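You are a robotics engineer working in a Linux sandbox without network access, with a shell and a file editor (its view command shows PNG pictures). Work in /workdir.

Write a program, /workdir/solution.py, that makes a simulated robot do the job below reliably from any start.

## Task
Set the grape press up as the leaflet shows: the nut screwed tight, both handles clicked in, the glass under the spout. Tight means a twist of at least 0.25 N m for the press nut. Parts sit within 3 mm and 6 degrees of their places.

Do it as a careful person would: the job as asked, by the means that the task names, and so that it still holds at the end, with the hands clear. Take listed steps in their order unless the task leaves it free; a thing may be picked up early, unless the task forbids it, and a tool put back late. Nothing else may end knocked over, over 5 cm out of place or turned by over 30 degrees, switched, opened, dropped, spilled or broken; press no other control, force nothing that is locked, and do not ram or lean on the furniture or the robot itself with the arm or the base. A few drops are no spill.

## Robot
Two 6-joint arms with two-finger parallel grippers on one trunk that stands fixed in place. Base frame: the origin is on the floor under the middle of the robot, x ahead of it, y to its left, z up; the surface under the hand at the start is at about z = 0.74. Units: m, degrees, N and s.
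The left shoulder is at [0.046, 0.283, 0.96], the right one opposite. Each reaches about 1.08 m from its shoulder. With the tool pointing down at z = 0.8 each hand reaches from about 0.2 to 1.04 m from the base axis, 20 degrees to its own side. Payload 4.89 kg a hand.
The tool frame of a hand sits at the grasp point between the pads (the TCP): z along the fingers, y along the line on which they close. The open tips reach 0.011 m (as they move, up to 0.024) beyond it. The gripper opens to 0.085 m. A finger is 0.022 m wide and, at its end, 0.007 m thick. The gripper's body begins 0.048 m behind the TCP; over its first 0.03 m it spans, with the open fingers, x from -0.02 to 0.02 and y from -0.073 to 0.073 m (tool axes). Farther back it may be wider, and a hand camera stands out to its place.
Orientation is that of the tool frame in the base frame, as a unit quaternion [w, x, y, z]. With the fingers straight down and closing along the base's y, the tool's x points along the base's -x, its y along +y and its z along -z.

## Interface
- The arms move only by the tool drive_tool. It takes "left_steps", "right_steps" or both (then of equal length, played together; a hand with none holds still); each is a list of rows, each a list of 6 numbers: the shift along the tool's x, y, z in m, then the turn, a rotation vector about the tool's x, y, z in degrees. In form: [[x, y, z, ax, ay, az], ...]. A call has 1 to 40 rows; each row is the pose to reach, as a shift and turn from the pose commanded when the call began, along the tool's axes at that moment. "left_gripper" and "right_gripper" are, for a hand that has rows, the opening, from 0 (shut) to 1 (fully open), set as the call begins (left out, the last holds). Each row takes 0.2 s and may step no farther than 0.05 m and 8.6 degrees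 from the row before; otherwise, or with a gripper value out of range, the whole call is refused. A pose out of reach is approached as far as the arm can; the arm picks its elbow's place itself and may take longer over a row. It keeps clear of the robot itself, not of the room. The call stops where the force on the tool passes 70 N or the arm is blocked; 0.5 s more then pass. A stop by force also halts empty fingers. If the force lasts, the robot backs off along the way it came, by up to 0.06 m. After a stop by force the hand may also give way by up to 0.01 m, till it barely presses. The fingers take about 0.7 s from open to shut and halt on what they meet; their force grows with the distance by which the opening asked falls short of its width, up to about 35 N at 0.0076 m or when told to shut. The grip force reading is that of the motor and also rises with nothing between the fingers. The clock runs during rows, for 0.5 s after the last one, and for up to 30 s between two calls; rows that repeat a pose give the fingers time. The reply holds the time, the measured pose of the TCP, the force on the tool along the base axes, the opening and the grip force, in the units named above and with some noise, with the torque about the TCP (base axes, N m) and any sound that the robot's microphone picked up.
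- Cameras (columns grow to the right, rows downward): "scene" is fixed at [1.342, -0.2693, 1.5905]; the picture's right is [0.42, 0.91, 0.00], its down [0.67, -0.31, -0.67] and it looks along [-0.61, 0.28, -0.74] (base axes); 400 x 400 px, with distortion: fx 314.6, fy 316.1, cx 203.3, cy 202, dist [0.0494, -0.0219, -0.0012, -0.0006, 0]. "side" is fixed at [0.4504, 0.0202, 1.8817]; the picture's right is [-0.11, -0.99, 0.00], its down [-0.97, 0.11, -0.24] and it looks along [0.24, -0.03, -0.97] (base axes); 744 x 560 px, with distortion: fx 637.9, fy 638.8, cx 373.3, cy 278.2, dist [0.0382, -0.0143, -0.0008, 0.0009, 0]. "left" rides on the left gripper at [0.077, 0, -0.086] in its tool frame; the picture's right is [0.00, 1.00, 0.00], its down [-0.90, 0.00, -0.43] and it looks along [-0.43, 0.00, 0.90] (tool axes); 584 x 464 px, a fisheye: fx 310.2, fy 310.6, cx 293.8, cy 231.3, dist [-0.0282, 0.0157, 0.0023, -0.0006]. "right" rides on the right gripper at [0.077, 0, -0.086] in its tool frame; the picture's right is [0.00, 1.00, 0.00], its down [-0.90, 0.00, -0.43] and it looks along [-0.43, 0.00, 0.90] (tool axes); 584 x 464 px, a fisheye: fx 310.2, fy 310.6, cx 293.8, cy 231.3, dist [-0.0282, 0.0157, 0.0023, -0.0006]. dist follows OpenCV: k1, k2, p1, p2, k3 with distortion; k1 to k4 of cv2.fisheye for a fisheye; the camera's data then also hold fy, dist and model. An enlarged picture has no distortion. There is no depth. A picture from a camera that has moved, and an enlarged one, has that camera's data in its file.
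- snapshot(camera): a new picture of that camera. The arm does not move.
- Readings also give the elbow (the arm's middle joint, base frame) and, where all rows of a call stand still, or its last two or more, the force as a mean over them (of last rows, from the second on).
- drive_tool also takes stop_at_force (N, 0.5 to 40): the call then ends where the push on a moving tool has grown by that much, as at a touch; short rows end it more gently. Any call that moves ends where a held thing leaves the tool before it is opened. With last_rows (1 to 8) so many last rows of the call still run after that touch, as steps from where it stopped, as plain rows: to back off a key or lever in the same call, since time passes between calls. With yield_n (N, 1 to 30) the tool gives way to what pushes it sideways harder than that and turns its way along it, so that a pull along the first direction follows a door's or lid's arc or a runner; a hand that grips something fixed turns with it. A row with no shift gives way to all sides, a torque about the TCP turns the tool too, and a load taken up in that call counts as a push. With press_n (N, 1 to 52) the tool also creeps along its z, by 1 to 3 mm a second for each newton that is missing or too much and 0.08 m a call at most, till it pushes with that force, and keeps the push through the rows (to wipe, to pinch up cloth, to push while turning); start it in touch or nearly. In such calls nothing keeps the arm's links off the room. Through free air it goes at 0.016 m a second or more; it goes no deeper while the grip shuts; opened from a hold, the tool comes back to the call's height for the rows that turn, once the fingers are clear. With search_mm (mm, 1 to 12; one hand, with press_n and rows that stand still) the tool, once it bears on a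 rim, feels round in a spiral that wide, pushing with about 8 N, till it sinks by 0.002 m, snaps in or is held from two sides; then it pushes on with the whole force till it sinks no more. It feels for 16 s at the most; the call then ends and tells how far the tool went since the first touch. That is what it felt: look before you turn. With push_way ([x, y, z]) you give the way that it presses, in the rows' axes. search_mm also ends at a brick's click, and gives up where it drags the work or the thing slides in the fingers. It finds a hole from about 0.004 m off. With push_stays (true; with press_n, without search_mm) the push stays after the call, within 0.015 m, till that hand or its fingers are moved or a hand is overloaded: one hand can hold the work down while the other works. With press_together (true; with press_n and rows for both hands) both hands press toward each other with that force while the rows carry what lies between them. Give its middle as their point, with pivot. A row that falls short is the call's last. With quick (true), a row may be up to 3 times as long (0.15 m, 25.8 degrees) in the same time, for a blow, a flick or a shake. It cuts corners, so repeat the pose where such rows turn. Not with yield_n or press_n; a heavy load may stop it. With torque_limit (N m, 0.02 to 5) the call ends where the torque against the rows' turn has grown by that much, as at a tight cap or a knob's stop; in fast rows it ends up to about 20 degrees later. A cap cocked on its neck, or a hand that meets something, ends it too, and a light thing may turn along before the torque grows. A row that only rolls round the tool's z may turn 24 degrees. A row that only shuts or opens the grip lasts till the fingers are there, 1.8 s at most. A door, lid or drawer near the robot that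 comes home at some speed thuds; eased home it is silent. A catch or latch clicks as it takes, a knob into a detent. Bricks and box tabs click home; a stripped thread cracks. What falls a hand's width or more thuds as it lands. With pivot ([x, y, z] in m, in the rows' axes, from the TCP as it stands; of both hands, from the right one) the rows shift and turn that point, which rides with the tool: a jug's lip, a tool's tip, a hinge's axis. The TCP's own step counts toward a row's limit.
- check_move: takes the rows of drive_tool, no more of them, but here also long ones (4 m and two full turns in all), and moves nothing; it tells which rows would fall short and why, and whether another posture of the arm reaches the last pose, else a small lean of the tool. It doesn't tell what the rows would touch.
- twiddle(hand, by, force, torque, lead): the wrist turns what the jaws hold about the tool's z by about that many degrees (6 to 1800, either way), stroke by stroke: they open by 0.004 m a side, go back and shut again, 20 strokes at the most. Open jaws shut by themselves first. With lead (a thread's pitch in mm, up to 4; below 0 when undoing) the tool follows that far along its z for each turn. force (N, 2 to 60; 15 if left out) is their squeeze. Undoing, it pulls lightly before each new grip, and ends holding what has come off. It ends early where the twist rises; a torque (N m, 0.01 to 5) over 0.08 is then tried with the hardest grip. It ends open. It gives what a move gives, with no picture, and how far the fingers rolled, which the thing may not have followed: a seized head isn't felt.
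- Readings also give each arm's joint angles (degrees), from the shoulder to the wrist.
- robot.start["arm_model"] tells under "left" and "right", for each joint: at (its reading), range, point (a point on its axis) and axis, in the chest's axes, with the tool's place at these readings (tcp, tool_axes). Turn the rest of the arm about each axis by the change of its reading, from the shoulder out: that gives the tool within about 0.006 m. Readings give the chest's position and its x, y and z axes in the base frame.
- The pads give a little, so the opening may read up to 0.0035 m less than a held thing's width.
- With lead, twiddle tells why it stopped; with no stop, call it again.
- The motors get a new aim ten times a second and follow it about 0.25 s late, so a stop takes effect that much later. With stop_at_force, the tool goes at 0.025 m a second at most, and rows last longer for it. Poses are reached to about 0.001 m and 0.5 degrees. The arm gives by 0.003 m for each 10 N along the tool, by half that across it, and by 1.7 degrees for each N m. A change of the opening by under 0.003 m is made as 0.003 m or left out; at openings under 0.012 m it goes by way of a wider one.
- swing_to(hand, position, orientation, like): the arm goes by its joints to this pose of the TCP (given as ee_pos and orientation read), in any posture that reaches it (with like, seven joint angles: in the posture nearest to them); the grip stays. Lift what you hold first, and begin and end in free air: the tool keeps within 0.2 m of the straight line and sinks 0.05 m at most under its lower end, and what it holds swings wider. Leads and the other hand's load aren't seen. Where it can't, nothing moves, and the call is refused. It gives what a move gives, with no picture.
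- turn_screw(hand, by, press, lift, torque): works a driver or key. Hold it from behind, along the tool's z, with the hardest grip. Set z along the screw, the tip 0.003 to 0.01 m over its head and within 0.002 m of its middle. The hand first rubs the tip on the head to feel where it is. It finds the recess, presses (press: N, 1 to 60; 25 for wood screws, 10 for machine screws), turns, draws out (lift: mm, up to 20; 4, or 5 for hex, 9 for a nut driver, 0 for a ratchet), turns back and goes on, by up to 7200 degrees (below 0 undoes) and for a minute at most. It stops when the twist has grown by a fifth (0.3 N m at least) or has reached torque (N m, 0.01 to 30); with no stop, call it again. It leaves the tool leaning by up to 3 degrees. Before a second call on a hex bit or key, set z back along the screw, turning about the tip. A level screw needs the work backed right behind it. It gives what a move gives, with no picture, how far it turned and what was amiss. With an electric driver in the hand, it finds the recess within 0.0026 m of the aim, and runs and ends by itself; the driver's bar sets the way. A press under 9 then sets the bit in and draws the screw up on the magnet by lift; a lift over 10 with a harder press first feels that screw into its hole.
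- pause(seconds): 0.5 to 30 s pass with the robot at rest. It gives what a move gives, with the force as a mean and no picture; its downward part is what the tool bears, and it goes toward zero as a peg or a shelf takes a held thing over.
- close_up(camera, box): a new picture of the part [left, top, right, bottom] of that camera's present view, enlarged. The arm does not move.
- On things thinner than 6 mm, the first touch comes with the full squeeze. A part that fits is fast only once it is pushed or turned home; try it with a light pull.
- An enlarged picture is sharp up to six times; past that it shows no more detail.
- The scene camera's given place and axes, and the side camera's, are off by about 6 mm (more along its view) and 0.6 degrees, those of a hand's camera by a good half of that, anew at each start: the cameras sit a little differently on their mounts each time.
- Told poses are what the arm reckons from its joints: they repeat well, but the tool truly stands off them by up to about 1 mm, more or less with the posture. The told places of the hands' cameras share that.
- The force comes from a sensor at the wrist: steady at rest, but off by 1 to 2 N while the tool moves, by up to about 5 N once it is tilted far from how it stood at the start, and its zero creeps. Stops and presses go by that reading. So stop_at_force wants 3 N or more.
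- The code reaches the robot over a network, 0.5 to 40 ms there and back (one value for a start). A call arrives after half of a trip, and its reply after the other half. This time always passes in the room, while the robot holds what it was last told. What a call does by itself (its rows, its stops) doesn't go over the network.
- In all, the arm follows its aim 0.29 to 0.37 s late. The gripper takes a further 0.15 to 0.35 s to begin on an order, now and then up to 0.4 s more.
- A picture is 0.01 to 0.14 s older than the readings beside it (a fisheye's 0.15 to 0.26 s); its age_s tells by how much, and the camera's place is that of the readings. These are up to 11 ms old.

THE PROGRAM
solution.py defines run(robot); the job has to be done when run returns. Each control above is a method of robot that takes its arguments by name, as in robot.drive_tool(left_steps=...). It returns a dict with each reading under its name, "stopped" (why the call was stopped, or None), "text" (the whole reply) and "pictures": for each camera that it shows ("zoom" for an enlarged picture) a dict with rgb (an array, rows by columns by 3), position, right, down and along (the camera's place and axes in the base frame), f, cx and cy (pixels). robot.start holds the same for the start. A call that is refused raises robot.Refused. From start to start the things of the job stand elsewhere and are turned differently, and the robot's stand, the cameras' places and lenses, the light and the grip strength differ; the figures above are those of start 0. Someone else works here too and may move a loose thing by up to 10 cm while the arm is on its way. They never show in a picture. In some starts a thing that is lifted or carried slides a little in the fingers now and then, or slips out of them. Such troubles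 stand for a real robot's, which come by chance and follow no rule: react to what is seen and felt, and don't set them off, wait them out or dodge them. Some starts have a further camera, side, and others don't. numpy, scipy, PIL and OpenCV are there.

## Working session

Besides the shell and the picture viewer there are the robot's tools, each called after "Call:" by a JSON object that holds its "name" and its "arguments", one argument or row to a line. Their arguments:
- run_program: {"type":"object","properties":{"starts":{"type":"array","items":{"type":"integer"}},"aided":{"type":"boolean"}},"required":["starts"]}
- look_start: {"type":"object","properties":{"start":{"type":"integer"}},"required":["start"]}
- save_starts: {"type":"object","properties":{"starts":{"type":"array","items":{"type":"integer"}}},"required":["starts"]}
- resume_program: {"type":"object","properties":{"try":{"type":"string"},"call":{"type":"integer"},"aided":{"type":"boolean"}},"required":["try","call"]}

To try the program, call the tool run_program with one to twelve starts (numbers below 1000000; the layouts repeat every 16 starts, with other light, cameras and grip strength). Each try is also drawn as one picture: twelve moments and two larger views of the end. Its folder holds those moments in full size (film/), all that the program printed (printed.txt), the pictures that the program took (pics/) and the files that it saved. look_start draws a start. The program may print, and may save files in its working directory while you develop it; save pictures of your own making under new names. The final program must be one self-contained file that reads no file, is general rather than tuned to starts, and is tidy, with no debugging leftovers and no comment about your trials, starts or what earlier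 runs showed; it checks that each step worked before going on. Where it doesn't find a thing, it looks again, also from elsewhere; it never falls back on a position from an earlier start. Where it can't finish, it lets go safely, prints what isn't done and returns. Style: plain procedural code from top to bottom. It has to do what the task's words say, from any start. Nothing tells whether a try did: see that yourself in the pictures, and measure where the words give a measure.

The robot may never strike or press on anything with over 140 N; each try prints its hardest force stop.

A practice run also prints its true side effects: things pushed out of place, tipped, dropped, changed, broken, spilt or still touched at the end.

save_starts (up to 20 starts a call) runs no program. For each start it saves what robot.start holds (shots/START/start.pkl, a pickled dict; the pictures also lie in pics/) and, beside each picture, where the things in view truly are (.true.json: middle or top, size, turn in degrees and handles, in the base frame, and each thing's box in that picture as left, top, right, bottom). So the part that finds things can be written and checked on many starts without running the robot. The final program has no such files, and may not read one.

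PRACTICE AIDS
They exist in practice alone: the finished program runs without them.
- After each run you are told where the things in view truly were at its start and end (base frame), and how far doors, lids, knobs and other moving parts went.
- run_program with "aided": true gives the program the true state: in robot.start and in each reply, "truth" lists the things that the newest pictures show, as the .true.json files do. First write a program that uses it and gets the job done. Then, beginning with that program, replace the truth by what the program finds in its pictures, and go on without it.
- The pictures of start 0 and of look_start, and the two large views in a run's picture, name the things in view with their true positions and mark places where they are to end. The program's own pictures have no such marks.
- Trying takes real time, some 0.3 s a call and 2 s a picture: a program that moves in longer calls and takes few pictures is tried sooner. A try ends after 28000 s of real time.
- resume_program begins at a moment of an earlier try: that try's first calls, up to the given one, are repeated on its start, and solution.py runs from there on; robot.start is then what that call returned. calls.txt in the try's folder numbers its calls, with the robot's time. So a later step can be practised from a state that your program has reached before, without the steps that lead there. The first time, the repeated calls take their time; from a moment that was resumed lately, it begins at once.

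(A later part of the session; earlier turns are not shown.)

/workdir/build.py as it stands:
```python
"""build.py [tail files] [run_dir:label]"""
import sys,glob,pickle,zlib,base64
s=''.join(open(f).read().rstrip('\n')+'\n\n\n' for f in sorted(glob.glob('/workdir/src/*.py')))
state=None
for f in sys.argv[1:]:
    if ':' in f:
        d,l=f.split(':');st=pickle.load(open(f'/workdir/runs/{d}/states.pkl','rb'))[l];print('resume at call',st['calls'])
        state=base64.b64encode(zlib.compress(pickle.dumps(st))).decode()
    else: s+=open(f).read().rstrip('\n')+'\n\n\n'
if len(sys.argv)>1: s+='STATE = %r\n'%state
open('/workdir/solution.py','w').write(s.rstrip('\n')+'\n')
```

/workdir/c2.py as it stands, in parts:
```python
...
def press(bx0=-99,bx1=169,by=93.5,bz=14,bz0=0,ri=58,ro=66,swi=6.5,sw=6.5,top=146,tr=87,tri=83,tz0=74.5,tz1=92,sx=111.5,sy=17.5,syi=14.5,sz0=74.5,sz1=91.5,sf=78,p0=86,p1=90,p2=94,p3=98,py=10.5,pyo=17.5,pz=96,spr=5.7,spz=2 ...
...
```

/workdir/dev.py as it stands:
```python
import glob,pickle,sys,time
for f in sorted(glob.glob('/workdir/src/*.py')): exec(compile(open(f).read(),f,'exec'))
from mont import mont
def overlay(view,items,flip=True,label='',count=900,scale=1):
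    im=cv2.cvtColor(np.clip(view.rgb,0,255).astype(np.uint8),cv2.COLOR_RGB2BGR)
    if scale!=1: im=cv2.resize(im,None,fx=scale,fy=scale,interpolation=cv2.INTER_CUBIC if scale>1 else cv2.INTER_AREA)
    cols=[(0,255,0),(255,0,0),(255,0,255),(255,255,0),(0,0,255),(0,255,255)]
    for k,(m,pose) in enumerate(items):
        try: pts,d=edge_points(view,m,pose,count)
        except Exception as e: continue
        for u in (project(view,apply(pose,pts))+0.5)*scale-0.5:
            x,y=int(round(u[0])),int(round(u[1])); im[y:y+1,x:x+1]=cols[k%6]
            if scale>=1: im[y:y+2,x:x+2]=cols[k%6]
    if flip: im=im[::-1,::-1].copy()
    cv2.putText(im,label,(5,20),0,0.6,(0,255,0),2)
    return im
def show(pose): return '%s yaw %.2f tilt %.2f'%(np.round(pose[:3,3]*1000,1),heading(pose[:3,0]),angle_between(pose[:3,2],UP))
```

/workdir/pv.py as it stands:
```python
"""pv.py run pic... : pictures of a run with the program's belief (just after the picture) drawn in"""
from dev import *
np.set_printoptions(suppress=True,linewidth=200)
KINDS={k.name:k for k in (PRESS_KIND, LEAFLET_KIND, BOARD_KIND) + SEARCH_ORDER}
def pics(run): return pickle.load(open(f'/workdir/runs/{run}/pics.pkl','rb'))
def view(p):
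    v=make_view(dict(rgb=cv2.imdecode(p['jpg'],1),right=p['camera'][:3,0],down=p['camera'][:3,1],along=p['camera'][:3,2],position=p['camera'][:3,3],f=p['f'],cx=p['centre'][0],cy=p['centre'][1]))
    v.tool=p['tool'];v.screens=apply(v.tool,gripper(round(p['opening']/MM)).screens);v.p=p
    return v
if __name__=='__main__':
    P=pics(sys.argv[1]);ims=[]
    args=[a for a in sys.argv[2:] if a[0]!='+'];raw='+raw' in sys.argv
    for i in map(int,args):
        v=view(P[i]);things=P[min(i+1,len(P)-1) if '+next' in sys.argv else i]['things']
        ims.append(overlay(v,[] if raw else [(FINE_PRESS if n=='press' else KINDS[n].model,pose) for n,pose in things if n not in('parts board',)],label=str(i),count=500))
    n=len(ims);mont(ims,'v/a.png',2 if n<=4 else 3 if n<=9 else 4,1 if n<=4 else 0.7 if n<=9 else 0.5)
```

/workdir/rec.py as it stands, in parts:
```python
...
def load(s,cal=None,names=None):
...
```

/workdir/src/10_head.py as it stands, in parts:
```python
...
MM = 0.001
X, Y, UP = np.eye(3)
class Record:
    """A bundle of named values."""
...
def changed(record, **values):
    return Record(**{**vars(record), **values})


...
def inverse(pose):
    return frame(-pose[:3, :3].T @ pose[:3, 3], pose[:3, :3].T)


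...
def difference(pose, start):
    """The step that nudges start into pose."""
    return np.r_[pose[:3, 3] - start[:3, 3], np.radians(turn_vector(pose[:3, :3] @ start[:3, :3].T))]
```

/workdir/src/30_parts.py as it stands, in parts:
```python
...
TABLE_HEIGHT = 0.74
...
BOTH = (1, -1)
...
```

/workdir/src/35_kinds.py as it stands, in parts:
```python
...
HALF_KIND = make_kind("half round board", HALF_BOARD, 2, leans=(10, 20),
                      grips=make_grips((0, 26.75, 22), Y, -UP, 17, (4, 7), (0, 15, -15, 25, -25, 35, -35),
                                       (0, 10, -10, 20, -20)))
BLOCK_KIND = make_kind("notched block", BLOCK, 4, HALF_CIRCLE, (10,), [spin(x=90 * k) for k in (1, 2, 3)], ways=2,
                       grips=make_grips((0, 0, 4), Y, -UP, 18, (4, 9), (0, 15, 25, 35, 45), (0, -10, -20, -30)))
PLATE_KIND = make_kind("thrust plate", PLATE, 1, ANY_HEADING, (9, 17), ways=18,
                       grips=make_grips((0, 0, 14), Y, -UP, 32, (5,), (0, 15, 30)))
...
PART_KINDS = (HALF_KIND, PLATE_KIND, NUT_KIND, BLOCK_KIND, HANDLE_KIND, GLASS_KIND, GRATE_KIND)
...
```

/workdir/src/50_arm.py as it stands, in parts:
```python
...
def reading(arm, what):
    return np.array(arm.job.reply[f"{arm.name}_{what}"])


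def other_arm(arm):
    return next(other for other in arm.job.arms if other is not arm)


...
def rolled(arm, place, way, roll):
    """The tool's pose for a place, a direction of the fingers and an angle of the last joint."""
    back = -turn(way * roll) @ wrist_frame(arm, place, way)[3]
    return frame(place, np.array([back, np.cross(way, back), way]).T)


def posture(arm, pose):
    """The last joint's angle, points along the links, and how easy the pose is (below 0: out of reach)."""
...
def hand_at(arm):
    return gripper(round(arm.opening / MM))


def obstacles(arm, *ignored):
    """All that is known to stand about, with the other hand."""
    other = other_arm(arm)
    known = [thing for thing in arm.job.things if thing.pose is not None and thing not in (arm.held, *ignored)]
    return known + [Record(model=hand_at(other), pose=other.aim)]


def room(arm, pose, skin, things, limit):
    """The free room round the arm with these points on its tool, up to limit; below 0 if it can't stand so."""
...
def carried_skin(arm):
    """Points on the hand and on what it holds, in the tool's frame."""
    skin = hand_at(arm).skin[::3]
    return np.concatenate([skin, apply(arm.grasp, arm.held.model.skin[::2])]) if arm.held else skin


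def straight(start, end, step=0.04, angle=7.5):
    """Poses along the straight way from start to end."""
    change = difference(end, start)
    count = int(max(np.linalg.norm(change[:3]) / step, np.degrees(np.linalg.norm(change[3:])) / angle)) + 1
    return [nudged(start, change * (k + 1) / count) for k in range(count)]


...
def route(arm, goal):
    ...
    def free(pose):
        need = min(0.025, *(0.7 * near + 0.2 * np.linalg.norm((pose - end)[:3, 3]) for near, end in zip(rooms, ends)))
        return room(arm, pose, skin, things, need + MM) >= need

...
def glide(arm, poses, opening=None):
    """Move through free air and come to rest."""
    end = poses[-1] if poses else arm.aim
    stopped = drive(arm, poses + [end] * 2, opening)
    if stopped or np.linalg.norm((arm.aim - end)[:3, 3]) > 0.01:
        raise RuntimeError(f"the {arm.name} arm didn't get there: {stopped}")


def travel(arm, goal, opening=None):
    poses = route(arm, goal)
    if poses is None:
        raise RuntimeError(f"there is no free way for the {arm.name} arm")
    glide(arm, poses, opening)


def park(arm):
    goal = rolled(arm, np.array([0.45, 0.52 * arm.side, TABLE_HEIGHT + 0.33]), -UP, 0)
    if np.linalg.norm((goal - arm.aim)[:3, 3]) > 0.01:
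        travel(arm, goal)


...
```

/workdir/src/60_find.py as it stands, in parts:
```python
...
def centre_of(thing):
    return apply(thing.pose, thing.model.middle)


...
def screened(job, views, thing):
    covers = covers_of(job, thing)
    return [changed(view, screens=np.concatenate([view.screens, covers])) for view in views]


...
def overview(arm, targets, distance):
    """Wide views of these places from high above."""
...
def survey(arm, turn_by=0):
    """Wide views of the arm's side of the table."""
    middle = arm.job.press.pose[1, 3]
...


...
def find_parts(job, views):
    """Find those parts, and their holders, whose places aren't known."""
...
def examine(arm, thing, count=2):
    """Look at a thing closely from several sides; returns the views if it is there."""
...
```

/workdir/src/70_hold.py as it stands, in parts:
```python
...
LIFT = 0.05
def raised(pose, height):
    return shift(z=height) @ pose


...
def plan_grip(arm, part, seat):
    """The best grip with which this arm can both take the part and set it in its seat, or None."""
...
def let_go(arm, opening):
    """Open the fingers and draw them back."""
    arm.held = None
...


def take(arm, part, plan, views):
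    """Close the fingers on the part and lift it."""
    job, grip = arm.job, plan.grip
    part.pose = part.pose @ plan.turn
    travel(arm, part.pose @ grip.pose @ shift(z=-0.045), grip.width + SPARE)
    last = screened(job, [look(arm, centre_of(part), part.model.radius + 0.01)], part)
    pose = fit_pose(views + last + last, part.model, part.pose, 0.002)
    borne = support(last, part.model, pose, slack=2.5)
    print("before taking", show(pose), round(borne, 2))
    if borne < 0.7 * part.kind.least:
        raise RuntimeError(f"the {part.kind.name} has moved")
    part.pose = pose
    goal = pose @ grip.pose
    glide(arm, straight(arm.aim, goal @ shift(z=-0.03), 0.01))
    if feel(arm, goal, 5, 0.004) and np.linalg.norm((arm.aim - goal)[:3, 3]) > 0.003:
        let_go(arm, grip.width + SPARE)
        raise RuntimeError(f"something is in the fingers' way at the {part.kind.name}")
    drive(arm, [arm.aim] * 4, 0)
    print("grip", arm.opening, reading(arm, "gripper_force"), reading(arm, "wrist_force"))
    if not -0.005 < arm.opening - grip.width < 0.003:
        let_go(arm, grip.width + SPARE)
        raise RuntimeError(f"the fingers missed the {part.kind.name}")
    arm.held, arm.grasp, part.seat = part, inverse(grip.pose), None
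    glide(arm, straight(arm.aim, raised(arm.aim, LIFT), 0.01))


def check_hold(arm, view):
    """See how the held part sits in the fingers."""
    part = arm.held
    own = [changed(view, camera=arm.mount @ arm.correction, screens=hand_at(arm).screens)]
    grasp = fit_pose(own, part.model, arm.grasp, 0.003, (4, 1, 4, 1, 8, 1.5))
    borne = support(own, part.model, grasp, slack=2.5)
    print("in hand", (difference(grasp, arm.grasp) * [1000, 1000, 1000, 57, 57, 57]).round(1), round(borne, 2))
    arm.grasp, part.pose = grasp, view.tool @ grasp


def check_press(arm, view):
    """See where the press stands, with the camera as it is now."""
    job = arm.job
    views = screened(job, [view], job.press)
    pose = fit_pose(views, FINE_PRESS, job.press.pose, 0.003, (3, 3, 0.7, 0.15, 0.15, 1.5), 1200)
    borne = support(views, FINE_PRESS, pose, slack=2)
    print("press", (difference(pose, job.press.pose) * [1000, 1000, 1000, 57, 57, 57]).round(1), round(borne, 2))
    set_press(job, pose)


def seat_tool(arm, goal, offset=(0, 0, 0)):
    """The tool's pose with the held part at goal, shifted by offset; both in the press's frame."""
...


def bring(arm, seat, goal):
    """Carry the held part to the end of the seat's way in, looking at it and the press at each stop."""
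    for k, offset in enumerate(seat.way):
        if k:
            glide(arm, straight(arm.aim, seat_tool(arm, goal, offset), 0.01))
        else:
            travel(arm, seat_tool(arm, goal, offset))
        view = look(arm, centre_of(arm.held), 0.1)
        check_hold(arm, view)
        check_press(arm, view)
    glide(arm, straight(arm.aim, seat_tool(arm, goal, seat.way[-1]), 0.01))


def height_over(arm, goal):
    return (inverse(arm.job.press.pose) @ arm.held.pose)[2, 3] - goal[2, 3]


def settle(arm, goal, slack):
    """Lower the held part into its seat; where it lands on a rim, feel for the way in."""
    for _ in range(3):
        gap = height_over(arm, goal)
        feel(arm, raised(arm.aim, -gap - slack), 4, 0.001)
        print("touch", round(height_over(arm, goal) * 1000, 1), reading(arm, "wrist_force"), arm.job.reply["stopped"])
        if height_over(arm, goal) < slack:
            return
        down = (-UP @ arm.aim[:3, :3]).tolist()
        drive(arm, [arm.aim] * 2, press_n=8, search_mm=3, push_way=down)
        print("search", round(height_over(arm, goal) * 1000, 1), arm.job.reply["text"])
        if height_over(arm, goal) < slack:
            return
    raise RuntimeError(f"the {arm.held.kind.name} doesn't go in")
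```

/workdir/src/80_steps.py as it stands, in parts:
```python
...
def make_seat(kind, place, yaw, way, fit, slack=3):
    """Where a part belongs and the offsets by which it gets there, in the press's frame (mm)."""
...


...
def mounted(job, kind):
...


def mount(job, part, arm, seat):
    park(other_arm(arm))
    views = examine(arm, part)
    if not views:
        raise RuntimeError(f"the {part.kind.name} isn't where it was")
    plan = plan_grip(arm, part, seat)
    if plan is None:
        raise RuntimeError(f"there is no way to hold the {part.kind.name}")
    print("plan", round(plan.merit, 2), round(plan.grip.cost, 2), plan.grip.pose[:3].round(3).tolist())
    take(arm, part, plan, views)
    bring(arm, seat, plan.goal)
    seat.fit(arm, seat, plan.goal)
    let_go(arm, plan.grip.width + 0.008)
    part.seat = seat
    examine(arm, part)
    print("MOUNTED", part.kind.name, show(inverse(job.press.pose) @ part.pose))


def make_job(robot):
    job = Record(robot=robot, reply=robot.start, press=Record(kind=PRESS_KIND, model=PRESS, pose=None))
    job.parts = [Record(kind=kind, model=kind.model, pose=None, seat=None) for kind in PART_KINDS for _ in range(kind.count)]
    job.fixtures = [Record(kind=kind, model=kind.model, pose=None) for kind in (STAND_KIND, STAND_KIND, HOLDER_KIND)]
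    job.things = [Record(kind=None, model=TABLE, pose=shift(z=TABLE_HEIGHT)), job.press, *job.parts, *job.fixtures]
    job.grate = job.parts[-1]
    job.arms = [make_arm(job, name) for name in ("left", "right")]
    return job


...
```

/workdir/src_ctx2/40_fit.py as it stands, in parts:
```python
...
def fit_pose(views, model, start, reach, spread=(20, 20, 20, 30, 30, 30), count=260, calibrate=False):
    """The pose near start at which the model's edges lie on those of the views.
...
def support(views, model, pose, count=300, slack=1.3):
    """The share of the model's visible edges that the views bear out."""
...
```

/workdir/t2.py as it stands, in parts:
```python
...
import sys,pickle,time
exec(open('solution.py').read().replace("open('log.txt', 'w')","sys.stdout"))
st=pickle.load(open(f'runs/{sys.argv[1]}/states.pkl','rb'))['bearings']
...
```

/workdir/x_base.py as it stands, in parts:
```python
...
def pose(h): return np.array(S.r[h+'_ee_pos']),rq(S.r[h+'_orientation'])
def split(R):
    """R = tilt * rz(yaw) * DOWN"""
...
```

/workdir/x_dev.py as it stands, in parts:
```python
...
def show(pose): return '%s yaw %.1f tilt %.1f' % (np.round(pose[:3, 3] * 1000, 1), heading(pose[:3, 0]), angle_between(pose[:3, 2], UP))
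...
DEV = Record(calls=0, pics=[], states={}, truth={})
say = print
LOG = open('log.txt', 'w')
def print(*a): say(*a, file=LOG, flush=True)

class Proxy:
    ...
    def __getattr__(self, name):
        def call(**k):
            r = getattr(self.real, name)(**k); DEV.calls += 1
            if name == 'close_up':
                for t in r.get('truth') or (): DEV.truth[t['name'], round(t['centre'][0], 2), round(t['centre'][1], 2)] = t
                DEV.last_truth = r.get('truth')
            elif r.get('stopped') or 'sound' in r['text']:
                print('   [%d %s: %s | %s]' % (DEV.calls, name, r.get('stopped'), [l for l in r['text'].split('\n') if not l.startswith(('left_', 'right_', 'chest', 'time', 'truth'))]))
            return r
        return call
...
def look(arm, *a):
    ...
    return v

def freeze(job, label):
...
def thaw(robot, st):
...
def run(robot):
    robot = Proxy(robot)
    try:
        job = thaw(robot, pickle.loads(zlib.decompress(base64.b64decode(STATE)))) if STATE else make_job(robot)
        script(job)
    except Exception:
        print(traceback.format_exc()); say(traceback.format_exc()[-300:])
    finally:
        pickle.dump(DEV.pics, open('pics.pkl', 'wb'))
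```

View /workdir/v/a.png

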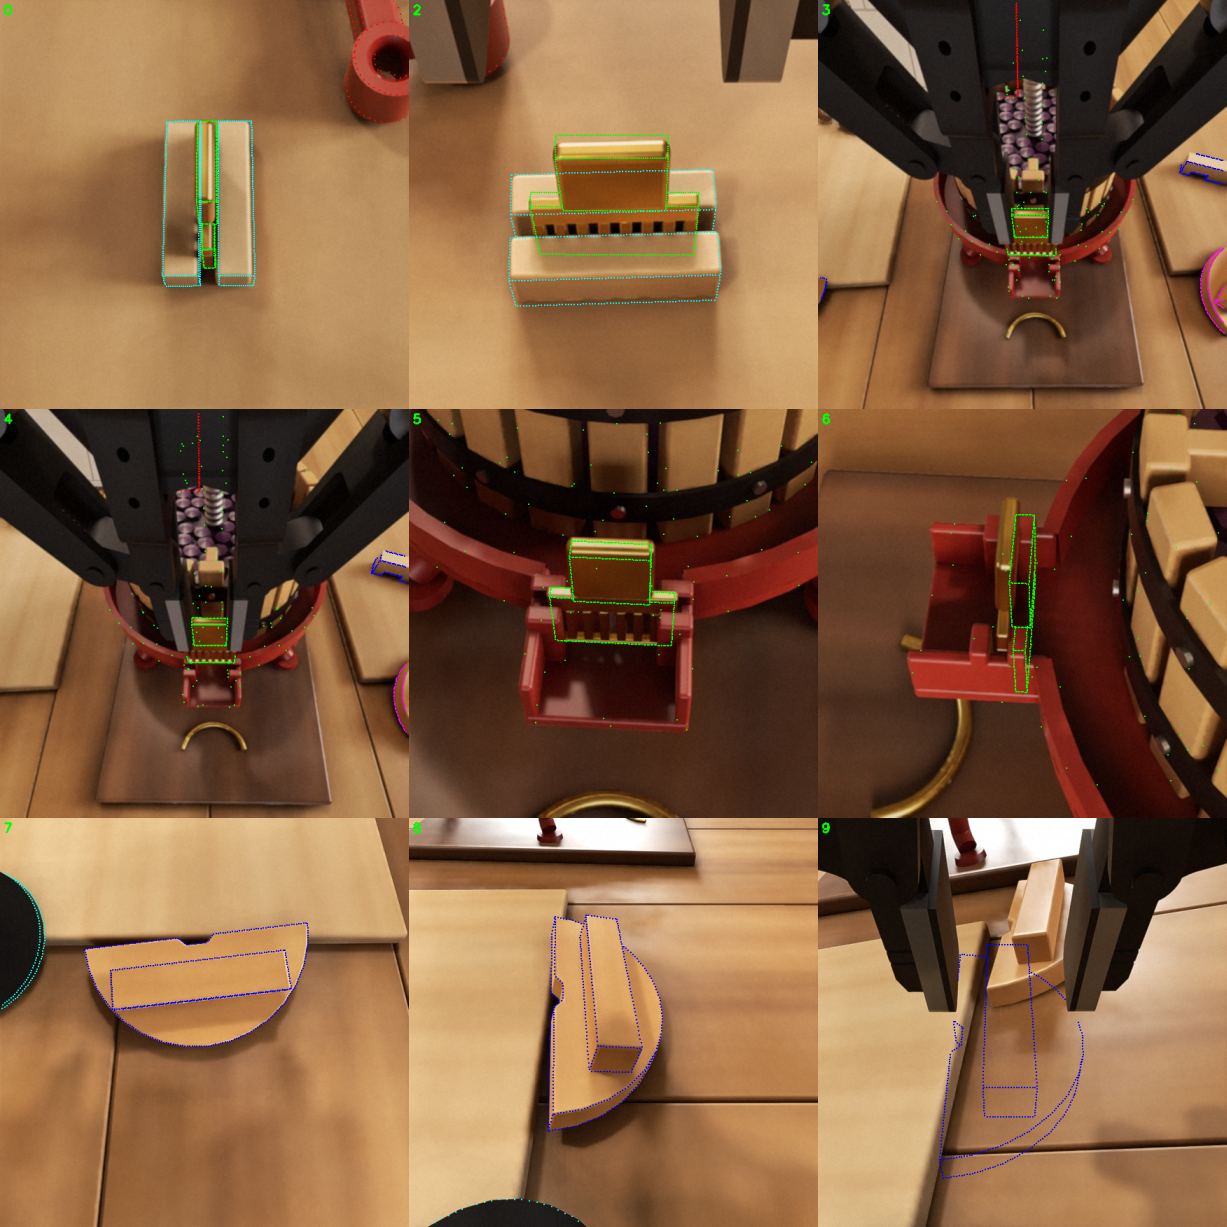

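```bash
cd /workdir
python - <<'E'
p='src/60_find.py';s=open(p).read()
s+='''

def arm_for(job, place):
    """The arm on whose side of the press this place lies; the other one is sent out of its way."""
    arm = job.arms[0 if place[1] > job.press.pose[1, 3] else 1]
    park(other_arm(arm))
    return arm


def search_round(job, place):
    arm = arm_for(job, place)
    targets = [(place[0] + x, place[1] + y, TABLE_HEIGHT) for x, y in ((-0.06, -0.07), (0.06, -0.07), (0.06, 0.07), (-0.06, 0.07))]
    find_parts(job, overview(arm, targets, 0.36))


def search_table(job):
    views = []
    for arm in job.arms:
        park(other_arm(arm))
        views += survey(arm)
    find_parts(job, views)


def locate(job, kind):
    """A loose part of this kind, the arm that is to take it, and close views of it."""
    for _ in range(6):
        loose = [part for part in job.parts if part.kind is kind and not part.seat]
        known = [part for part in loose if part.pose is not None]
        lost = [part for part in loose if part.pose is None and part.last_seen is not None]
        if lost:
            place, lost[0].last_seen = lost[0].last_seen, None
            search_round(job, place)
        elif known:
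            part = min(known, key=lambda part: np.linalg.norm((part.pose - job.press.pose)[:2, 3]))
            arm = arm_for(job, centre_of(part))
            views = examine(arm, part)
            if views:
                return part, arm, views
            lose(part)
        else:
            search_table(job)
    raise RuntimeError(f"no loose {kind.name} is to be seen")


def lose(part):
    part.last_seen, part.pose, part.seat = centre_of(part), None, None
'''
open(p,'w').write(s)
p='src/70_hold.py';s=open(p).read()
s=s.replace('''    if borne < 0.7 * part.kind.least:
        raise RuntimeError(f"the {part.kind.name} has moved")''','''    if borne < 0.85 * part.kind.least:
        lose(part)
        raise RuntimeError(f"the {part.kind.name} has moved")''')
a=s.index('def check_hold');b=s.index('def check_press')
s=s[:a]+'''def check_hold(arm):
    """See whether the held part has slid in the fingers."""
    part = arm.held
    view = look(arm, centre_of(part), part.model.radius + 0.01)
    own = [changed(view, camera=arm.mount @ arm.correction, screens=hand_at(arm).screens)]
    grasp = fit_pose(own, part.model, arm.grasp, 0.001, (0.1, 0.3, 0.1, 0.3, 0.5, 1))
    slid = fit_pose(own, part.model, arm.grasp, 0.004, (4, 0.5, 4, 0.5, 8, 1.5))
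    borne, other = support(own, part.model, grasp, slack=2.5), support(own, part.model, slid, slack=2.5)
    print("in hand", (difference(grasp, arm.grasp) * [1000, 1000, 1000, 57, 57, 57]).round(1), round(borne, 2), (difference(slid, arm.grasp) * [1000, 1000, 1000, 57, 57, 57]).round(1), round(other, 2))
    arm.grasp = slid if other > borne + 0.12 else grasp
    part.pose = view.tool @ arm.grasp


'''+s[b:]
s=s.replace('''def check_press(arm, view):''','''def check_press(arm):''').replace('''    views = screened(job, [view], job.press)''','''    views = screened(job, [look(arm, centre_of(job.press), 0.11)], job.press)''')
s=s.replace('''        view = look(arm, centre_of(arm.held), 0.1)
        check_hold(arm, view)
        check_press(arm, view)''','''        check_hold(arm)
        check_press(arm)''')
s=s.replace('''print("search", round(height_over(arm, goal) * 1000, 1), arm.job.reply["text"])''','''print("search", round(height_over(arm, goal) * 1000, 1))''')
s=s.replace(''', reading(arm, "wrist_force"), arm.job.reply["stopped"])''',''', reading(arm, "wrist_force"))''')
open(p,'w').write(s)
p='src/80_steps.py';s=open(p).read()
a=s.index('def mount(');b=s.index('def make_job')
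s=s[:a]+'''def mount(job, seat):
    part, arm, views = locate(job, seat.kind)
    plan = plan_grip(arm, part, seat)
    if plan is None:
        raise RuntimeError(f"there is no way to hold the {part.kind.name}")
    print("plan", round(plan.merit, 2), round(plan.grip.cost, 2), plan.grip.pose[:3].round(3).tolist())
    take(arm, part, plan, views)
    bring(arm, seat, plan.goal)
    seat.fit(arm, seat, plan.goal)
    let_go(arm, plan.grip.width + 0.008)
    part.seat = seat
    examine(arm, part)
    print("MOUNTED", part.kind.name, show(inverse(job.press.pose) @ part.pose))


def fill(job, seat):
    for _ in range(4):
        try:
            return mount(job, seat)
        except RuntimeError as setback:
            print("SETBACK", setback)
            if any(arm.held for arm in job.arms):
                raise
    raise RuntimeError(f"the {seat.kind.name} isn't in place")


'''+s[b:]
s=s.replace("pose=None, seat=None) for kind in PART_KINDS","pose=None, seat=None, last_seen=None) for kind in PART_KINDS")
open(p,'w').write(s)
p='x_dev.py';s=open(p).read()
s=s.replace("""[l for l in r['text'].split('\\n') if not l.startswith(('left_', 'right_', 'chest', 'time', 'truth'))]""","""[l for l in r['text'].split('\\n') if not l.startswith(('left_', 'right_', 'chest', 'time', 'truth', 'stopped')) and 'joints allow' not in l]""")
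s=s.replace("(DEV.calls, name, r.get('stopped'),","(DEV.calls, name, (r.get('stopped') or '').split('; the commanded')[0],")
s=s.replace("elif r.get('stopped') or 'sound' in r['text']:","elif r.get('stopped') or [l for l in r['text'].split('\\n') if not l.startswith(('left_', 'right_', 'chest', 'time', 'truth', 'stopped')) and 'joints allow' not in l]:")
open(p,'w').write(s)
E
cat > x_s2.py <<'E'
def script(job):
    for k, s in enumerate(BOTH):
        fill(job, make_seat(HALF_KIND, (0, 0, 126), 180 * k, [(0, 14 * s, 45), (0, 0, 25)], lay, 8))
        freeze(job, 'half%d' % k)
    z = np.mean([p[2, 3] for p in mounted(job, HALF_KIND)]) / MM
    y = np.mean([p[1, 3] for p in mounted(job, HALF_KIND)]) / MM
    for k, s in enumerate(BOTH):
        fill(job, make_seat(BLOCK_KIND, (26.75 * s, y, z + 31.2), 90, [(0, 0, 30), (0, 0, 11)], lay))
        freeze(job, 'low%d' % k)
    x = np.mean([p[0, 3] for p in mounted(job, BLOCK_KIND)]) / MM
    for k, s in enumerate(BOTH):
        fill(job, make_seat(BLOCK_KIND, (x, 26.75 * s, z + 43.4), 0, [(0, 0, 30), (0, 0, 11)], lay))
        freeze(job, 'high%d' % k)
    fill(job, make_seat(PLATE_KIND, (0, 0, z + 52.4), 0, [(0, 0, 70), (0, 0, 53)], lay))
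    freeze(job, 'plate')
E
python build.py x_dev.py x_s2.py 012_start0:grate
```

```text
resume at call 93
```

Call:
{"name": "resume_program", "arguments": {
  "try": "runs/012_start0",
  "call": 93,
  "aided": true
}}

```text
start 0: the program ran to its end; ended at 241 s after 25 calls; force stops 0; side effects: press half0 is still touched; picture: runs/013_start0/film.png
truly, at the start (base frame, m): grape press middle [0.666, -0.011, 0.853], turned 177.0 degrees; half round board middle [0.611, 0.258, 0.759], turned 96.0 degrees; half round board middle [0.622, -0.211, 0.764], turned -40.0 degrees; notched block middle [0.823, 0.386, 0.761], turned 0.0 degrees; notched block middle [0.761, -0.249, 0.761], turned 66.0 degrees; notched block middle [0.819, 0.333, 0.761], turned -172.0 degrees; notched block middle [0.908, -0.163, 0.761], turned 131.0 degrees; thrust plate middle [0.635, 0.381, 0.761], turned -88.0 degrees; brass grate middle [0.78, -0.352, 0.771], turned -90.0 degrees; tasting glass middle [0.618, -0.375, 0.773], turned -168.0 degrees; press nut middle [0.857, -0.39, 0.764], turned -173.0 degrees; press handle middle [0.919, 0.285, 0.761], turned 116.0 degrees; press handle middle [0.88, 0.233, 0.761], turned 163.0 degrees; pale press parts board middle [0.785, 0.278, 0.754], turned -89.0 degrees; dark press parts board middle [0.78, -0.282, 0.752], turned -90.0 degrees
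truly, at the end (base frame, m): grape press middle [0.666, -0.011, 0.853], turned 177.0 degrees; half round board middle [0.611, 0.258, 0.809], turned 97.0 degrees; half round board middle [0.526, -0.201, 0.754], turned -42.0 degrees; notched block middle [0.823, 0.386, 0.761], turned 0.0 degrees; notched block middle [0.761, -0.249, 0.761], turned 66.0 degrees; notched block middle [0.819, 0.333, 0.761], turned -172.0 degrees; notched block middle [0.908, -0.163, 0.761], turned 131.0 degrees; thrust plate middle [0.635, 0.381, 0.761], turned -88.0 degrees; brass grate middle [0.609, -0.008, 0.837], turned -2.0 degrees; tasting glass middle [0.618, -0.375, 0.773], turned -168.0 degrees; press nut middle [0.857, -0.39, 0.764], turned -173.0 degrees; press handle middle [0.919, 0.285, 0.761], turned 116.0 degrees; press handle middle [0.88, 0.233, 0.761], turned 163.0 degrees; pale press parts board middle [0.785, 0.278, 0.754], turned -89.0 degrees

  File "solution.py", line 1174, in bring
    travel(arm, seat_tool(arm, goal, offset))
    ~~~~~~^^^^^^^^^^^^^^^^^^^^^^^^^^^^^^^^^^^
  File "solution.py", line 816, in travel
    raise RuntimeError(f"there is no free way for the {arm.name} arm")
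RuntimeError: there is no free way for the left arm
```

```bash
cd /workdir && cat runs/013_start0/log.txt | cut -c1-260 | head -24
python - <<'E'
p='x_dev.py';s=open(p).read()
s=s.replace("say(traceback.format_exc()[-300:])","say(traceback.format_exc()[-120:]); freeze(job, 'crash')")
open(p,'w').write(s)
E
cat > off.py <<'E'
import sys,pickle,time,glob
for f in sorted(glob.glob('/workdir/src/*.py')): exec(compile(open(f).read(),f,'exec'))
exec(open('/workdir/x_dev.py').read().replace("open('log.txt', 'w')","sys.stdout"))
def state(run,label): return thaw(Record(start=None),pickle.load(open(f'/workdir/runs/{run}/states.pkl','rb'))[label])
E
cat > t3.py <<'E'
from off import *
job=state('012_start0','grate');left,right=job.arms
part=max((p for p in job.parts if p.kind is HALF_KIND),key=lambda p:p.pose[1,3])
seat=make_seat(HALF_KIND, (0, 0, 126), 0, [(0, 14, 45), (0, 0, 25)], lay, 8)
plan=plan_grip(left,part,seat)
right.aim=rolled(right, np.array([0.45, -0.52, TABLE_HEIGHT + 0.33]), -UP, 0)
left.aim=raised(part.pose@plan.grip.pose,LIFT);left.held=part;left.grasp=inverse(plan.grip.pose);left.opening=0.017
goal=seat_tool(left,plan.goal,seat.way[0])
print(posture(left,left.aim).roll,posture(left,goal).roll)
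things,skin=obstacles(left),carried_skin(left)
print(room(left,left.aim,skin,things,0.03),room(left,goal,skin,things,0.03))
for h in (0.02,0.04,0.06,0.08,0.1,0.12): print(h,room(left,raised(goal,h),skin,things,0.03))
E
python t3.py
```

```text
   (pic 0 call 95 t=195)
   (pic 1 call 97 t=199)
examined half round board [ 605.3 -234.2  747.5] yaw -40.4 tilt 8.1 [0.6  0.83]
plan -2.28 1.85 [[0.966, -0.0, 0.259, -0.025], [-0.0, -1.0, 0.0, 0.027], [0.259, -0.0, -0.966, 0.041]]
   (pic 2 call 99 t=205)
before taking [ 605.3 -234.1  747.5] yaw -40.6 tilt 8.4 0.06
SETBACK the half round board has moved
   (pic 3 call 101 t=211)
   (pic 4 call 103 t=213)
   (pic 5 call 105 t=215)
   (pic 6 call 107 t=217)
found half round board [ 505.2 -223.7  740. ] yaw -42.5 tilt 0.1 0.83
   (pic 7 call 110 t=226)
   (pic 8 call 112 t=230)
examined half round board [643.6 260.5 752.3] yaw 95.9 tilt 13.4 [0.74 0.72]
plan -2.23 1.85 [[0.966, -0.0, -0.259, 0.025], [0.0, -1.0, 0.0, 0.027], [-0.259, -0.0, -0.966, 0.041]]
   (pic 9 call 114 t=233)
before taking [643.5 260.5 752. ] yaw 96.2 tilt 12.5 0.87
grip 0.0179 34.4 [-0.6  0.5  0.6]
SETBACK there is no free way for the left arm
Traceback (most recent call last):
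  File "solution.py", line 1331, in run
    script(job)
  File "/workdir/t3.py", line 7, in <module>
    left.aim=raised(part.pose@plan.grip.pose,LIFT);left.held=part;left.grasp=inverse(plan.grip.pose);left.opening=0.017
                              ^^^^^^^^^
AttributeError: 'NoneType' object has no attribute 'grip'
```

```bash
cd /workdir && sed -i 's/^plan=plan_grip(left,part,seat)$//; s/^left.aim=raised/plan=plan_grip(left,part,seat);left.aim=raised/' t3.py && python t3.py
```

```text
91.6494966000345 -25.892395675649126
0.03 0.009882768193239013
0.02 0.014462050420423561
0.04 0.014480728669144658
0.06 0.015437701880139255
0.08 0.029169554028579014
0.1 0.03
0.12 0.03
```

```bash
cd /workdir && python - <<'E'
p='src/50_arm.py';s=open(p).read()
s=s.replace("0.2 * np.linalg.norm((pose - end)[:3, 3]) for near","0.2 * np.linalg.norm((pose - end)[:2, 3]) for near")
open(p,'w').write(s)
p='src/70_hold.py';s=open(p).read()
a=s.index('def bring');b=s.index('def height_over')
s=s[:a]+'''def bring(arm, seat, goal):
    """Carry the held part along the seat's way in, looking at it and the press at both ends of that way."""
    travel(arm, seat_tool(arm, goal, seat.way[0]))
    for offsets in (seat.way[1:], seat.way[-1:]):
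        check_hold(arm)
        check_press(arm)
        stops = [arm.aim] + [seat_tool(arm, goal, offset) for offset in offsets]
        glide(arm, [pose for a, b in zip(stops, stops[1:]) for pose in straight(a, b, 0.012) + [b]])


'''+s[b:]
open(p,'w').write(s)
E
sed -i 's/\[(0, 14 \* s, 45), (0, 0, 25)\]/[(0, 14 * s, 115), (0, 14 * s, 35), (0, 0, 26)]/; s/\[(0, 0, 30), (0, 0, 11)\]/[(0, 0, 80), (0, 0, 12)]/' x_s2.py
python build.py x_dev.py x_s2.py 012_start0:grate
```

```text
resume at call 93
```

Call:
{"name": "resume_program", "arguments": {
  "try": "runs/012_start0",
  "call": 93,
  "aided": true
}}

```text
start 0: the program ran to its end; ended at 525 s after 175 calls; force stops 0; side effects: none; picture: runs/014_start0/film.png
truly, at the start (base frame, m): grape press middle [0.666, -0.011, 0.853], turned 177.0 degrees; half round board middle [0.611, 0.258, 0.759], turned 96.0 degrees; half round board middle [0.622, -0.211, 0.764], turned -40.0 degrees; notched block middle [0.823, 0.386, 0.761], turned 0.0 degrees; notched block middle [0.761, -0.249, 0.761], turned 66.0 degrees; notched block middle [0.819, 0.333, 0.761], turned -172.0 degrees; notched block middle [0.908, -0.163, 0.761], turned 131.0 degrees; thrust plate middle [0.635, 0.381, 0.761], turned -88.0 degrees; brass grate middle [0.78, -0.352, 0.771], turned -90.0 degrees; tasting glass middle [0.618, -0.375, 0.773], turned -168.0 degrees; press nut middle [0.857, -0.39, 0.764], turned -173.0 degrees; press handle middle [0.919, 0.285, 0.761], turned 116.0 degrees; press handle middle [0.88, 0.233, 0.761], turned 163.0 degrees; pale press parts board middle [0.785, 0.278, 0.754], turned -89.0 degrees; dark press parts board middle [0.78, -0.282, 0.752], turned -90.0 degrees
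truly, at the end (base frame, m): grape press middle [0.666, -0.011, 0.853], turned 177.0 degrees; half round board middle [0.7, -0.043, 0.884], turned 177.0 degrees; half round board middle [0.702, 0.017, 0.884], turned -3.0 degrees; notched block middle [0.702, 0.015, 0.915], turned 176.0 degrees; notched block middle [0.674, -0.011, 0.902], turned 87.0 degrees; notched block middle [0.7, -0.04, 0.915], turned -4.0 degrees; notched block middle [0.728, -0.015, 0.902], turned -93.0 degrees; thrust plate middle [0.626, 0.383, 0.759], turned -89.0 degrees; brass grate middle [0.609, -0.008, 0.837], turned -2.0 degrees; tasting glass middle [0.618, -0.375, 0.773], turned -168.0 degrees; press nut middle [0.857, -0.39, 0.764], turned -173.0 degrees; press handle middle [0.919, 0.285, 0.762], turned 116.0 degrees; press handle middle [0.88, 0.233, 0.762], turned 163.0 degrees; pale press parts board middle [0.785, 0.278, 0.754], turned -89.0 degrees
idn't get there: stopped in row 9 (left hand): the held thing left the tool; the commanded pose is now the measured one
```

```bash
cd /workdir && grep -v "(pic" runs/014_start0/log.txt | cut -c1-230 | head -110
```

```text
examined half round board [ 605.4 -234.2  747.5] yaw -40.4 tilt 8.1 [0.6  0.82]
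plan -2.31 1.85 [[0.966, -0.0, -0.259, 0.025], [0.0, -1.0, 0.0, 0.027], [-0.259, -0.0, -0.966, 0.041]]
before taking [ 605.4 -234.1  747.5] yaw -40.4 tilt 8.1 0.07
SETBACK the half round board has moved
found half round board [ 503.  -222.3  740.5] yaw -49.7 tilt 0.0 0.83
examined half round board [643.4 260.7 752.3] yaw 95.9 tilt 13.5 [0.77 0.72]
plan -2.23 1.85 [[0.966, -0.0, -0.259, 0.025], [0.0, -1.0, 0.0, 0.027], [-0.259, -0.0, -0.966, 0.041]]
before taking [643.2 260.6 752.2] yaw 96.2 tilt 12.8 0.86
grip 0.0179 34.5 [-0.3  0.7  0.6]
in hand [-0.   0.   0.   0.2  0.1 -0.1] 0.79 [-1.1 -0.1  1.3  0.1 -1.4  0.6] 0.8
press [-0.3 -0.2 -0.1  0.  -0.  -0.1] 0.73
in hand [ 0.  -0.1  0.   0.1  0.   0.1] 0.82 [-1.  -0.3  1.4  0.2 -1.4  0.5] 0.83
press [-0.1  0.  -0.2  0.  -0.  -0. ] 0.76
   [127 drive_tool: stopped in row 26 (left hand): the force on the tool changed by as much as was asked | []]
touch 4.6 [-0.1 -0.6  1.1]
examined half round board [701.3 -13.  869.5] yaw 176.6 tilt 1.4 [0.81 0.76]
MOUNTED half round board [ -0.2   0.1 129.4] yaw -0.2 tilt 1.4
== STATE half0 call 133 t 267.6
examined half round board [ 502.6 -222.5  741. ] yaw -50.6 tilt 1.6 [0.63 0.64]
plan -2.2 1.85 [[-0.966, 0.0, 0.259, -0.025], [0.0, 1.0, 0.0, 0.027], [-0.259, 0.0, -0.966, 0.041]]
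before taking [ 503.1 -222.4  740.2] yaw -50.0 tilt 0.7 0.86
grip 0.0179 35.5 [ 0.  -0.7  0.6]
in hand [-0.   0.2 -0.   0.   0.2  0.1] 0.76 [ 0.1  0.2 -0.3  0.1  0.2  0.1] 0.75
press [-0.1  0.2  0.2 -0.   0.   0.1] 0.71
in hand [ 0.   0.1 -0.  -0.1 -0.1 -0.1] 0.77 [ 0.3  0.1 -0.6 -0.1 -0.  -0.1] 0.76
press [ 0.2 -0.   0.  -0.  -0.   0. ] 0.75
   [152 drive_tool: stopped in row 27 (right hand): the force on the tool changed by as much as was asked | []]
touch 3.8 [-0.4 -0.1  0.1]
examined half round board [700.9 -12.9 869.7] yaw -2.7 tilt 0.9 [0.76 0.75]
MOUNTED half round board [  0.4   0.3 129.5] yaw -179.7 tilt 1.0
== STATE half1 call 158 t 319.5
examined notched block [ 761.1 -249.5  760.6] yaw 66.2 tilt 0.7 [0.85 0.79]
plan -2.56 2.5 [[-1.0, 0.0, 0.0, 0.03], [0.0, 1.0, 0.0, 0.0], [0.0, 0.0, -1.0, 0.024]]
before taking [ 760.9 -249.3  761.4] yaw 66.0 tilt 0.7 0.94
grip 0.0179 34.6 [-0.4 -0.7  0. ]
in hand [ 0.  -0.1  0.  -0.  -0.1  0.1] 0.77 [-0.7 -0.1  1.2 -0.  -0.7  0.1] 0.88
press [-0.1  0.2 -0.2  0.   0.  -0.2] 0.67
in hand [ 0.   0.   0.   0.  -0.1  0. ] 0.77 [-0.7  0.1  1.1 -0.  -0.6  0. ] 0.87
press [ 0.  -0.1  0.2 -0.  -0.   0. ] 0.75
   [176 drive_tool: stopped in row 14 (right hand): the force on the tool changed by as much as was asked | []]
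touch 1.9 [-0.1 -0.1  0.9]
examined notched block [674.4 -11.  902. ] yaw 86.9 tilt 0.4 [0.85 0.74]
MOUNTED notched block [ 26.8  -0.2 161.8] yaw -89.9 tilt 0.4
== STATE low0 call 182 t 360.1
examined notched block [ 908.8 -163.2  759.9] yaw 130.9 tilt 0.7 [0.86 0.79]
plan -2.57 2.48 [[0.966, -0.0, -0.259, 0.023], [0.0, -1.0, 0.0, 0.0], [-0.259, -0.0, -0.966, 0.026]]
before taking [ 908.5 -163.3  760.8] yaw 130.8 tilt 0.5 0.92
grip 0.0179 34.6 [-0.4 -0.1  0.3]
in hand [-0.   0.1 -0.   0.   0.3  0. ] 0.83 [-0.1  0.  -0.6  0.  -0.2  0. ] 0.86
press [-0.1 -0.2 -0.3  0.1  0.   0. ] 0.75
in hand [-0.  -0.1 -0.   0.   0.   0.1] 0.79 [-0.6 -0.2 -0.3  0.1 -1.   0.2] 0.82
press [ 0.1  0.7 -0.2  0.1  0.   0. ] 0.7
   [200 drive_tool: stopped in row 15 (right hand): the force on the tool changed by as much as was asked | []]
touch 1.7 [0.  0.9 0.7]
examined notched block [728.1 -14.9 902.4] yaw -92.8 tilt 0.8 [0.87 0.72]
MOUNTED notched block [-26.8   0.9 162.7] yaw 90.3 tilt 0.7
== STATE low1 call 206 t 404.3
examined notched block [818.5 333.4 760.7] yaw 7.8 tilt 0.5 [0.86 0.85]
plan -2.93 2.48 [[-0.966, 0.0, -0.259, 0.023], [0.0, 1.0, 0.0, 0.0], [0.259, 0.0, -0.966, 0.026]]
before taking [818.7 333.4 760.7] yaw 7.8 tilt 0.5 0.96
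grip 0.0179 35.0 [ 0.6 -0.9  1.2]
in hand [-0.   0.1  0.   0.  -0.2 -0.4] 0.82 [ 1.2 -0.1  0.7  0.  -5.3  0. ] 0.84
press [-0.5 -0.4  0.5 -0.  -0.  -0. ] 0.77
in hand [-0.   0.  -0.   0.  -0.4 -0.3] 0.76 [-1.   0.2  2.8  0.  -5.8  0. ] 0.92
press [ 0.2 -0.   0.1 -0.1 -0.  -0.1] 0.69
   [226 drive_tool: stopped in row 15 (left hand): the force on the tool changed by as much as was asked | []]
touch 2.0 [ 0.5 -0.8  0.9]
examined notched block [699.7 -40.  912.8] yaw 176.3 tilt 1.4 [0.86 0.82]
MOUNTED notched block [ -0.3  27.4 172.5] yaw -0.5 tilt 1.4
== STATE high0 call 232 t 456.6
examined notched block [823.1 385.9 761.8] yaw 0.2 tilt 1.6 [0.88 0.74]
plan -2.79 2.48 [[-0.966, 0.0, -0.259, 0.023], [0.0, 1.0, 0.0, 0.0], [0.259, 0.0, -0.966, 0.026]]
before taking [822.7 385.3 761.2] yaw 0.1 tilt 1.5 0.88
grip 0.0179 34.6 [ 0.5 -1.5  1. ]
in hand [-0.  -0.   0.   0.  -0.2 -0.3] 0.84 [ 2.9  0.3 -0.2  0.1 -5.7 -0.6] 0.81
press [ 0.  -0.   0.3 -0.  -0.  -0.1] 0.76
in hand [-0.   0.2  0.   0.1 -0.1 -0.5] 0.82 [-0.9  0.2  1.8  0.1 -2.3 -0.1] 0.93
press [-0.  -0.2 -0.1 -0.1  0.   0. ] 0.75
   [251 drive_tool: stopped in row 14 (left hand): the force on the tool changed by as much as was asked | []]
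touch 2.3 [ 0.4 -1.   0.7]
examined notched block [701.5  14.2 914.3] yaw 176.2 tilt 0.5 [0.87 0.64]
MOUNTED notched block [  0.9 -26.9 173.7] yaw -0.5 tilt 0.5
== STATE high1 call 257 t 502.1
examined thrust plate [637.9 380.4 751.9] yaw 1.4 tilt 16.9 [0.8  0.59]
plan 0.52 0.0 [[-1.0, 0.0, 0.0, 0.0], [0.0, 1.0, 0.0, 0.0], [0.0, 0.0, -1.0, 0.033]]
before taking [637.9 380.3 752.1] yaw 0.9 tilt 16.9 0.68
grip 0.032 35.0 [-0.4 -0.6  0.3]
   [268 drive_tool: stopped in row 9 (left hand): the held thing left the tool | ['heard: thud']]
SETBACK the left arm didn't get there: stopped in row 9 (left hand): the held thing left the tool; the commanded pose is now the measured one
Traceback (most recent call last):
  File "solution.py", line 1329, in run
    script(job)
    ~~~~~~^^^^^
  File "solution.py", line 1349, in script
    fill(job, make_seat(PLATE_KIND, (0, 0, z + 52.4), 0, [(0, 0, 70), (0, 0, 53)], lay))
    ~~~~^^^^^^^^^^^^^^^^^^^^^^^^^^^^^^^^^^^^^^^^^^^^^^^^^^^^^^^^^^^^^^^^^^^^^^^^^^^^^^^^
  File "solution.py", line 1232, in fill
    return mount(job, seat)
  File "solution.py", line 1221, in mount
    bring(arm, seat, plan.goal)
    ~~~~~^^^^^^^^^^^^^^^^^^^^^^
  File "solution.py", line 1170, in bring
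    travel(arm, seat_tool(arm, goal, seat.way[0]))
    ~~~~~~^^^^^^^^^^^^^^^^^^^^^^^^^^^^^^^^^^^^^^^^
  File "solution.py", line 817, in travel
    glide(arm, poses, opening)
    ~~~~~^^^^^^^^^^^^^^^^^^^^^
  File "solution.py", line 810, in glide
    raise RuntimeError(f"the {arm.name} arm didn't get there: {stopped}")
RuntimeError: the left arm didn't get there: stopped in row 9 (left hand): the held thing left the tool; the commanded pose is now the measured one
```

```bash
cd /workdir && grep -n -B1 "in hand" runs/014_start0/log.txt | grep pic | cut -c1-60; python pv.py 014_start0 10 12 13 30 32 33 48 50 57 +next; tail -5 runs/014_start0/calls.txt
```

```text
20-   (pic 10 call 121 t=247)
24-   (pic 12 call 124 t=250)
42-   (pic 19 call 146 t=298)
46-   (pic 21 call 149 t=301)
64-   (pic 28 call 170 t=344)
68-   (pic 30 call 173 t=346)
86-   (pic 37 call 194 t=386)
90-   (pic 39 call 197 t=388)
108-   (pic 46 call 220 t=439)
112-   (pic 48 call 223 t=441)
130-   (pic 55 call 245 t=485)
134-   (pic 57 call 248 t=487)
264 515.5 s drive_tool
265 517.9 s drive_tool
266 520.0 s drive_tool
267 522.2 s drive_tool
268 524.6 s drive_tool
```

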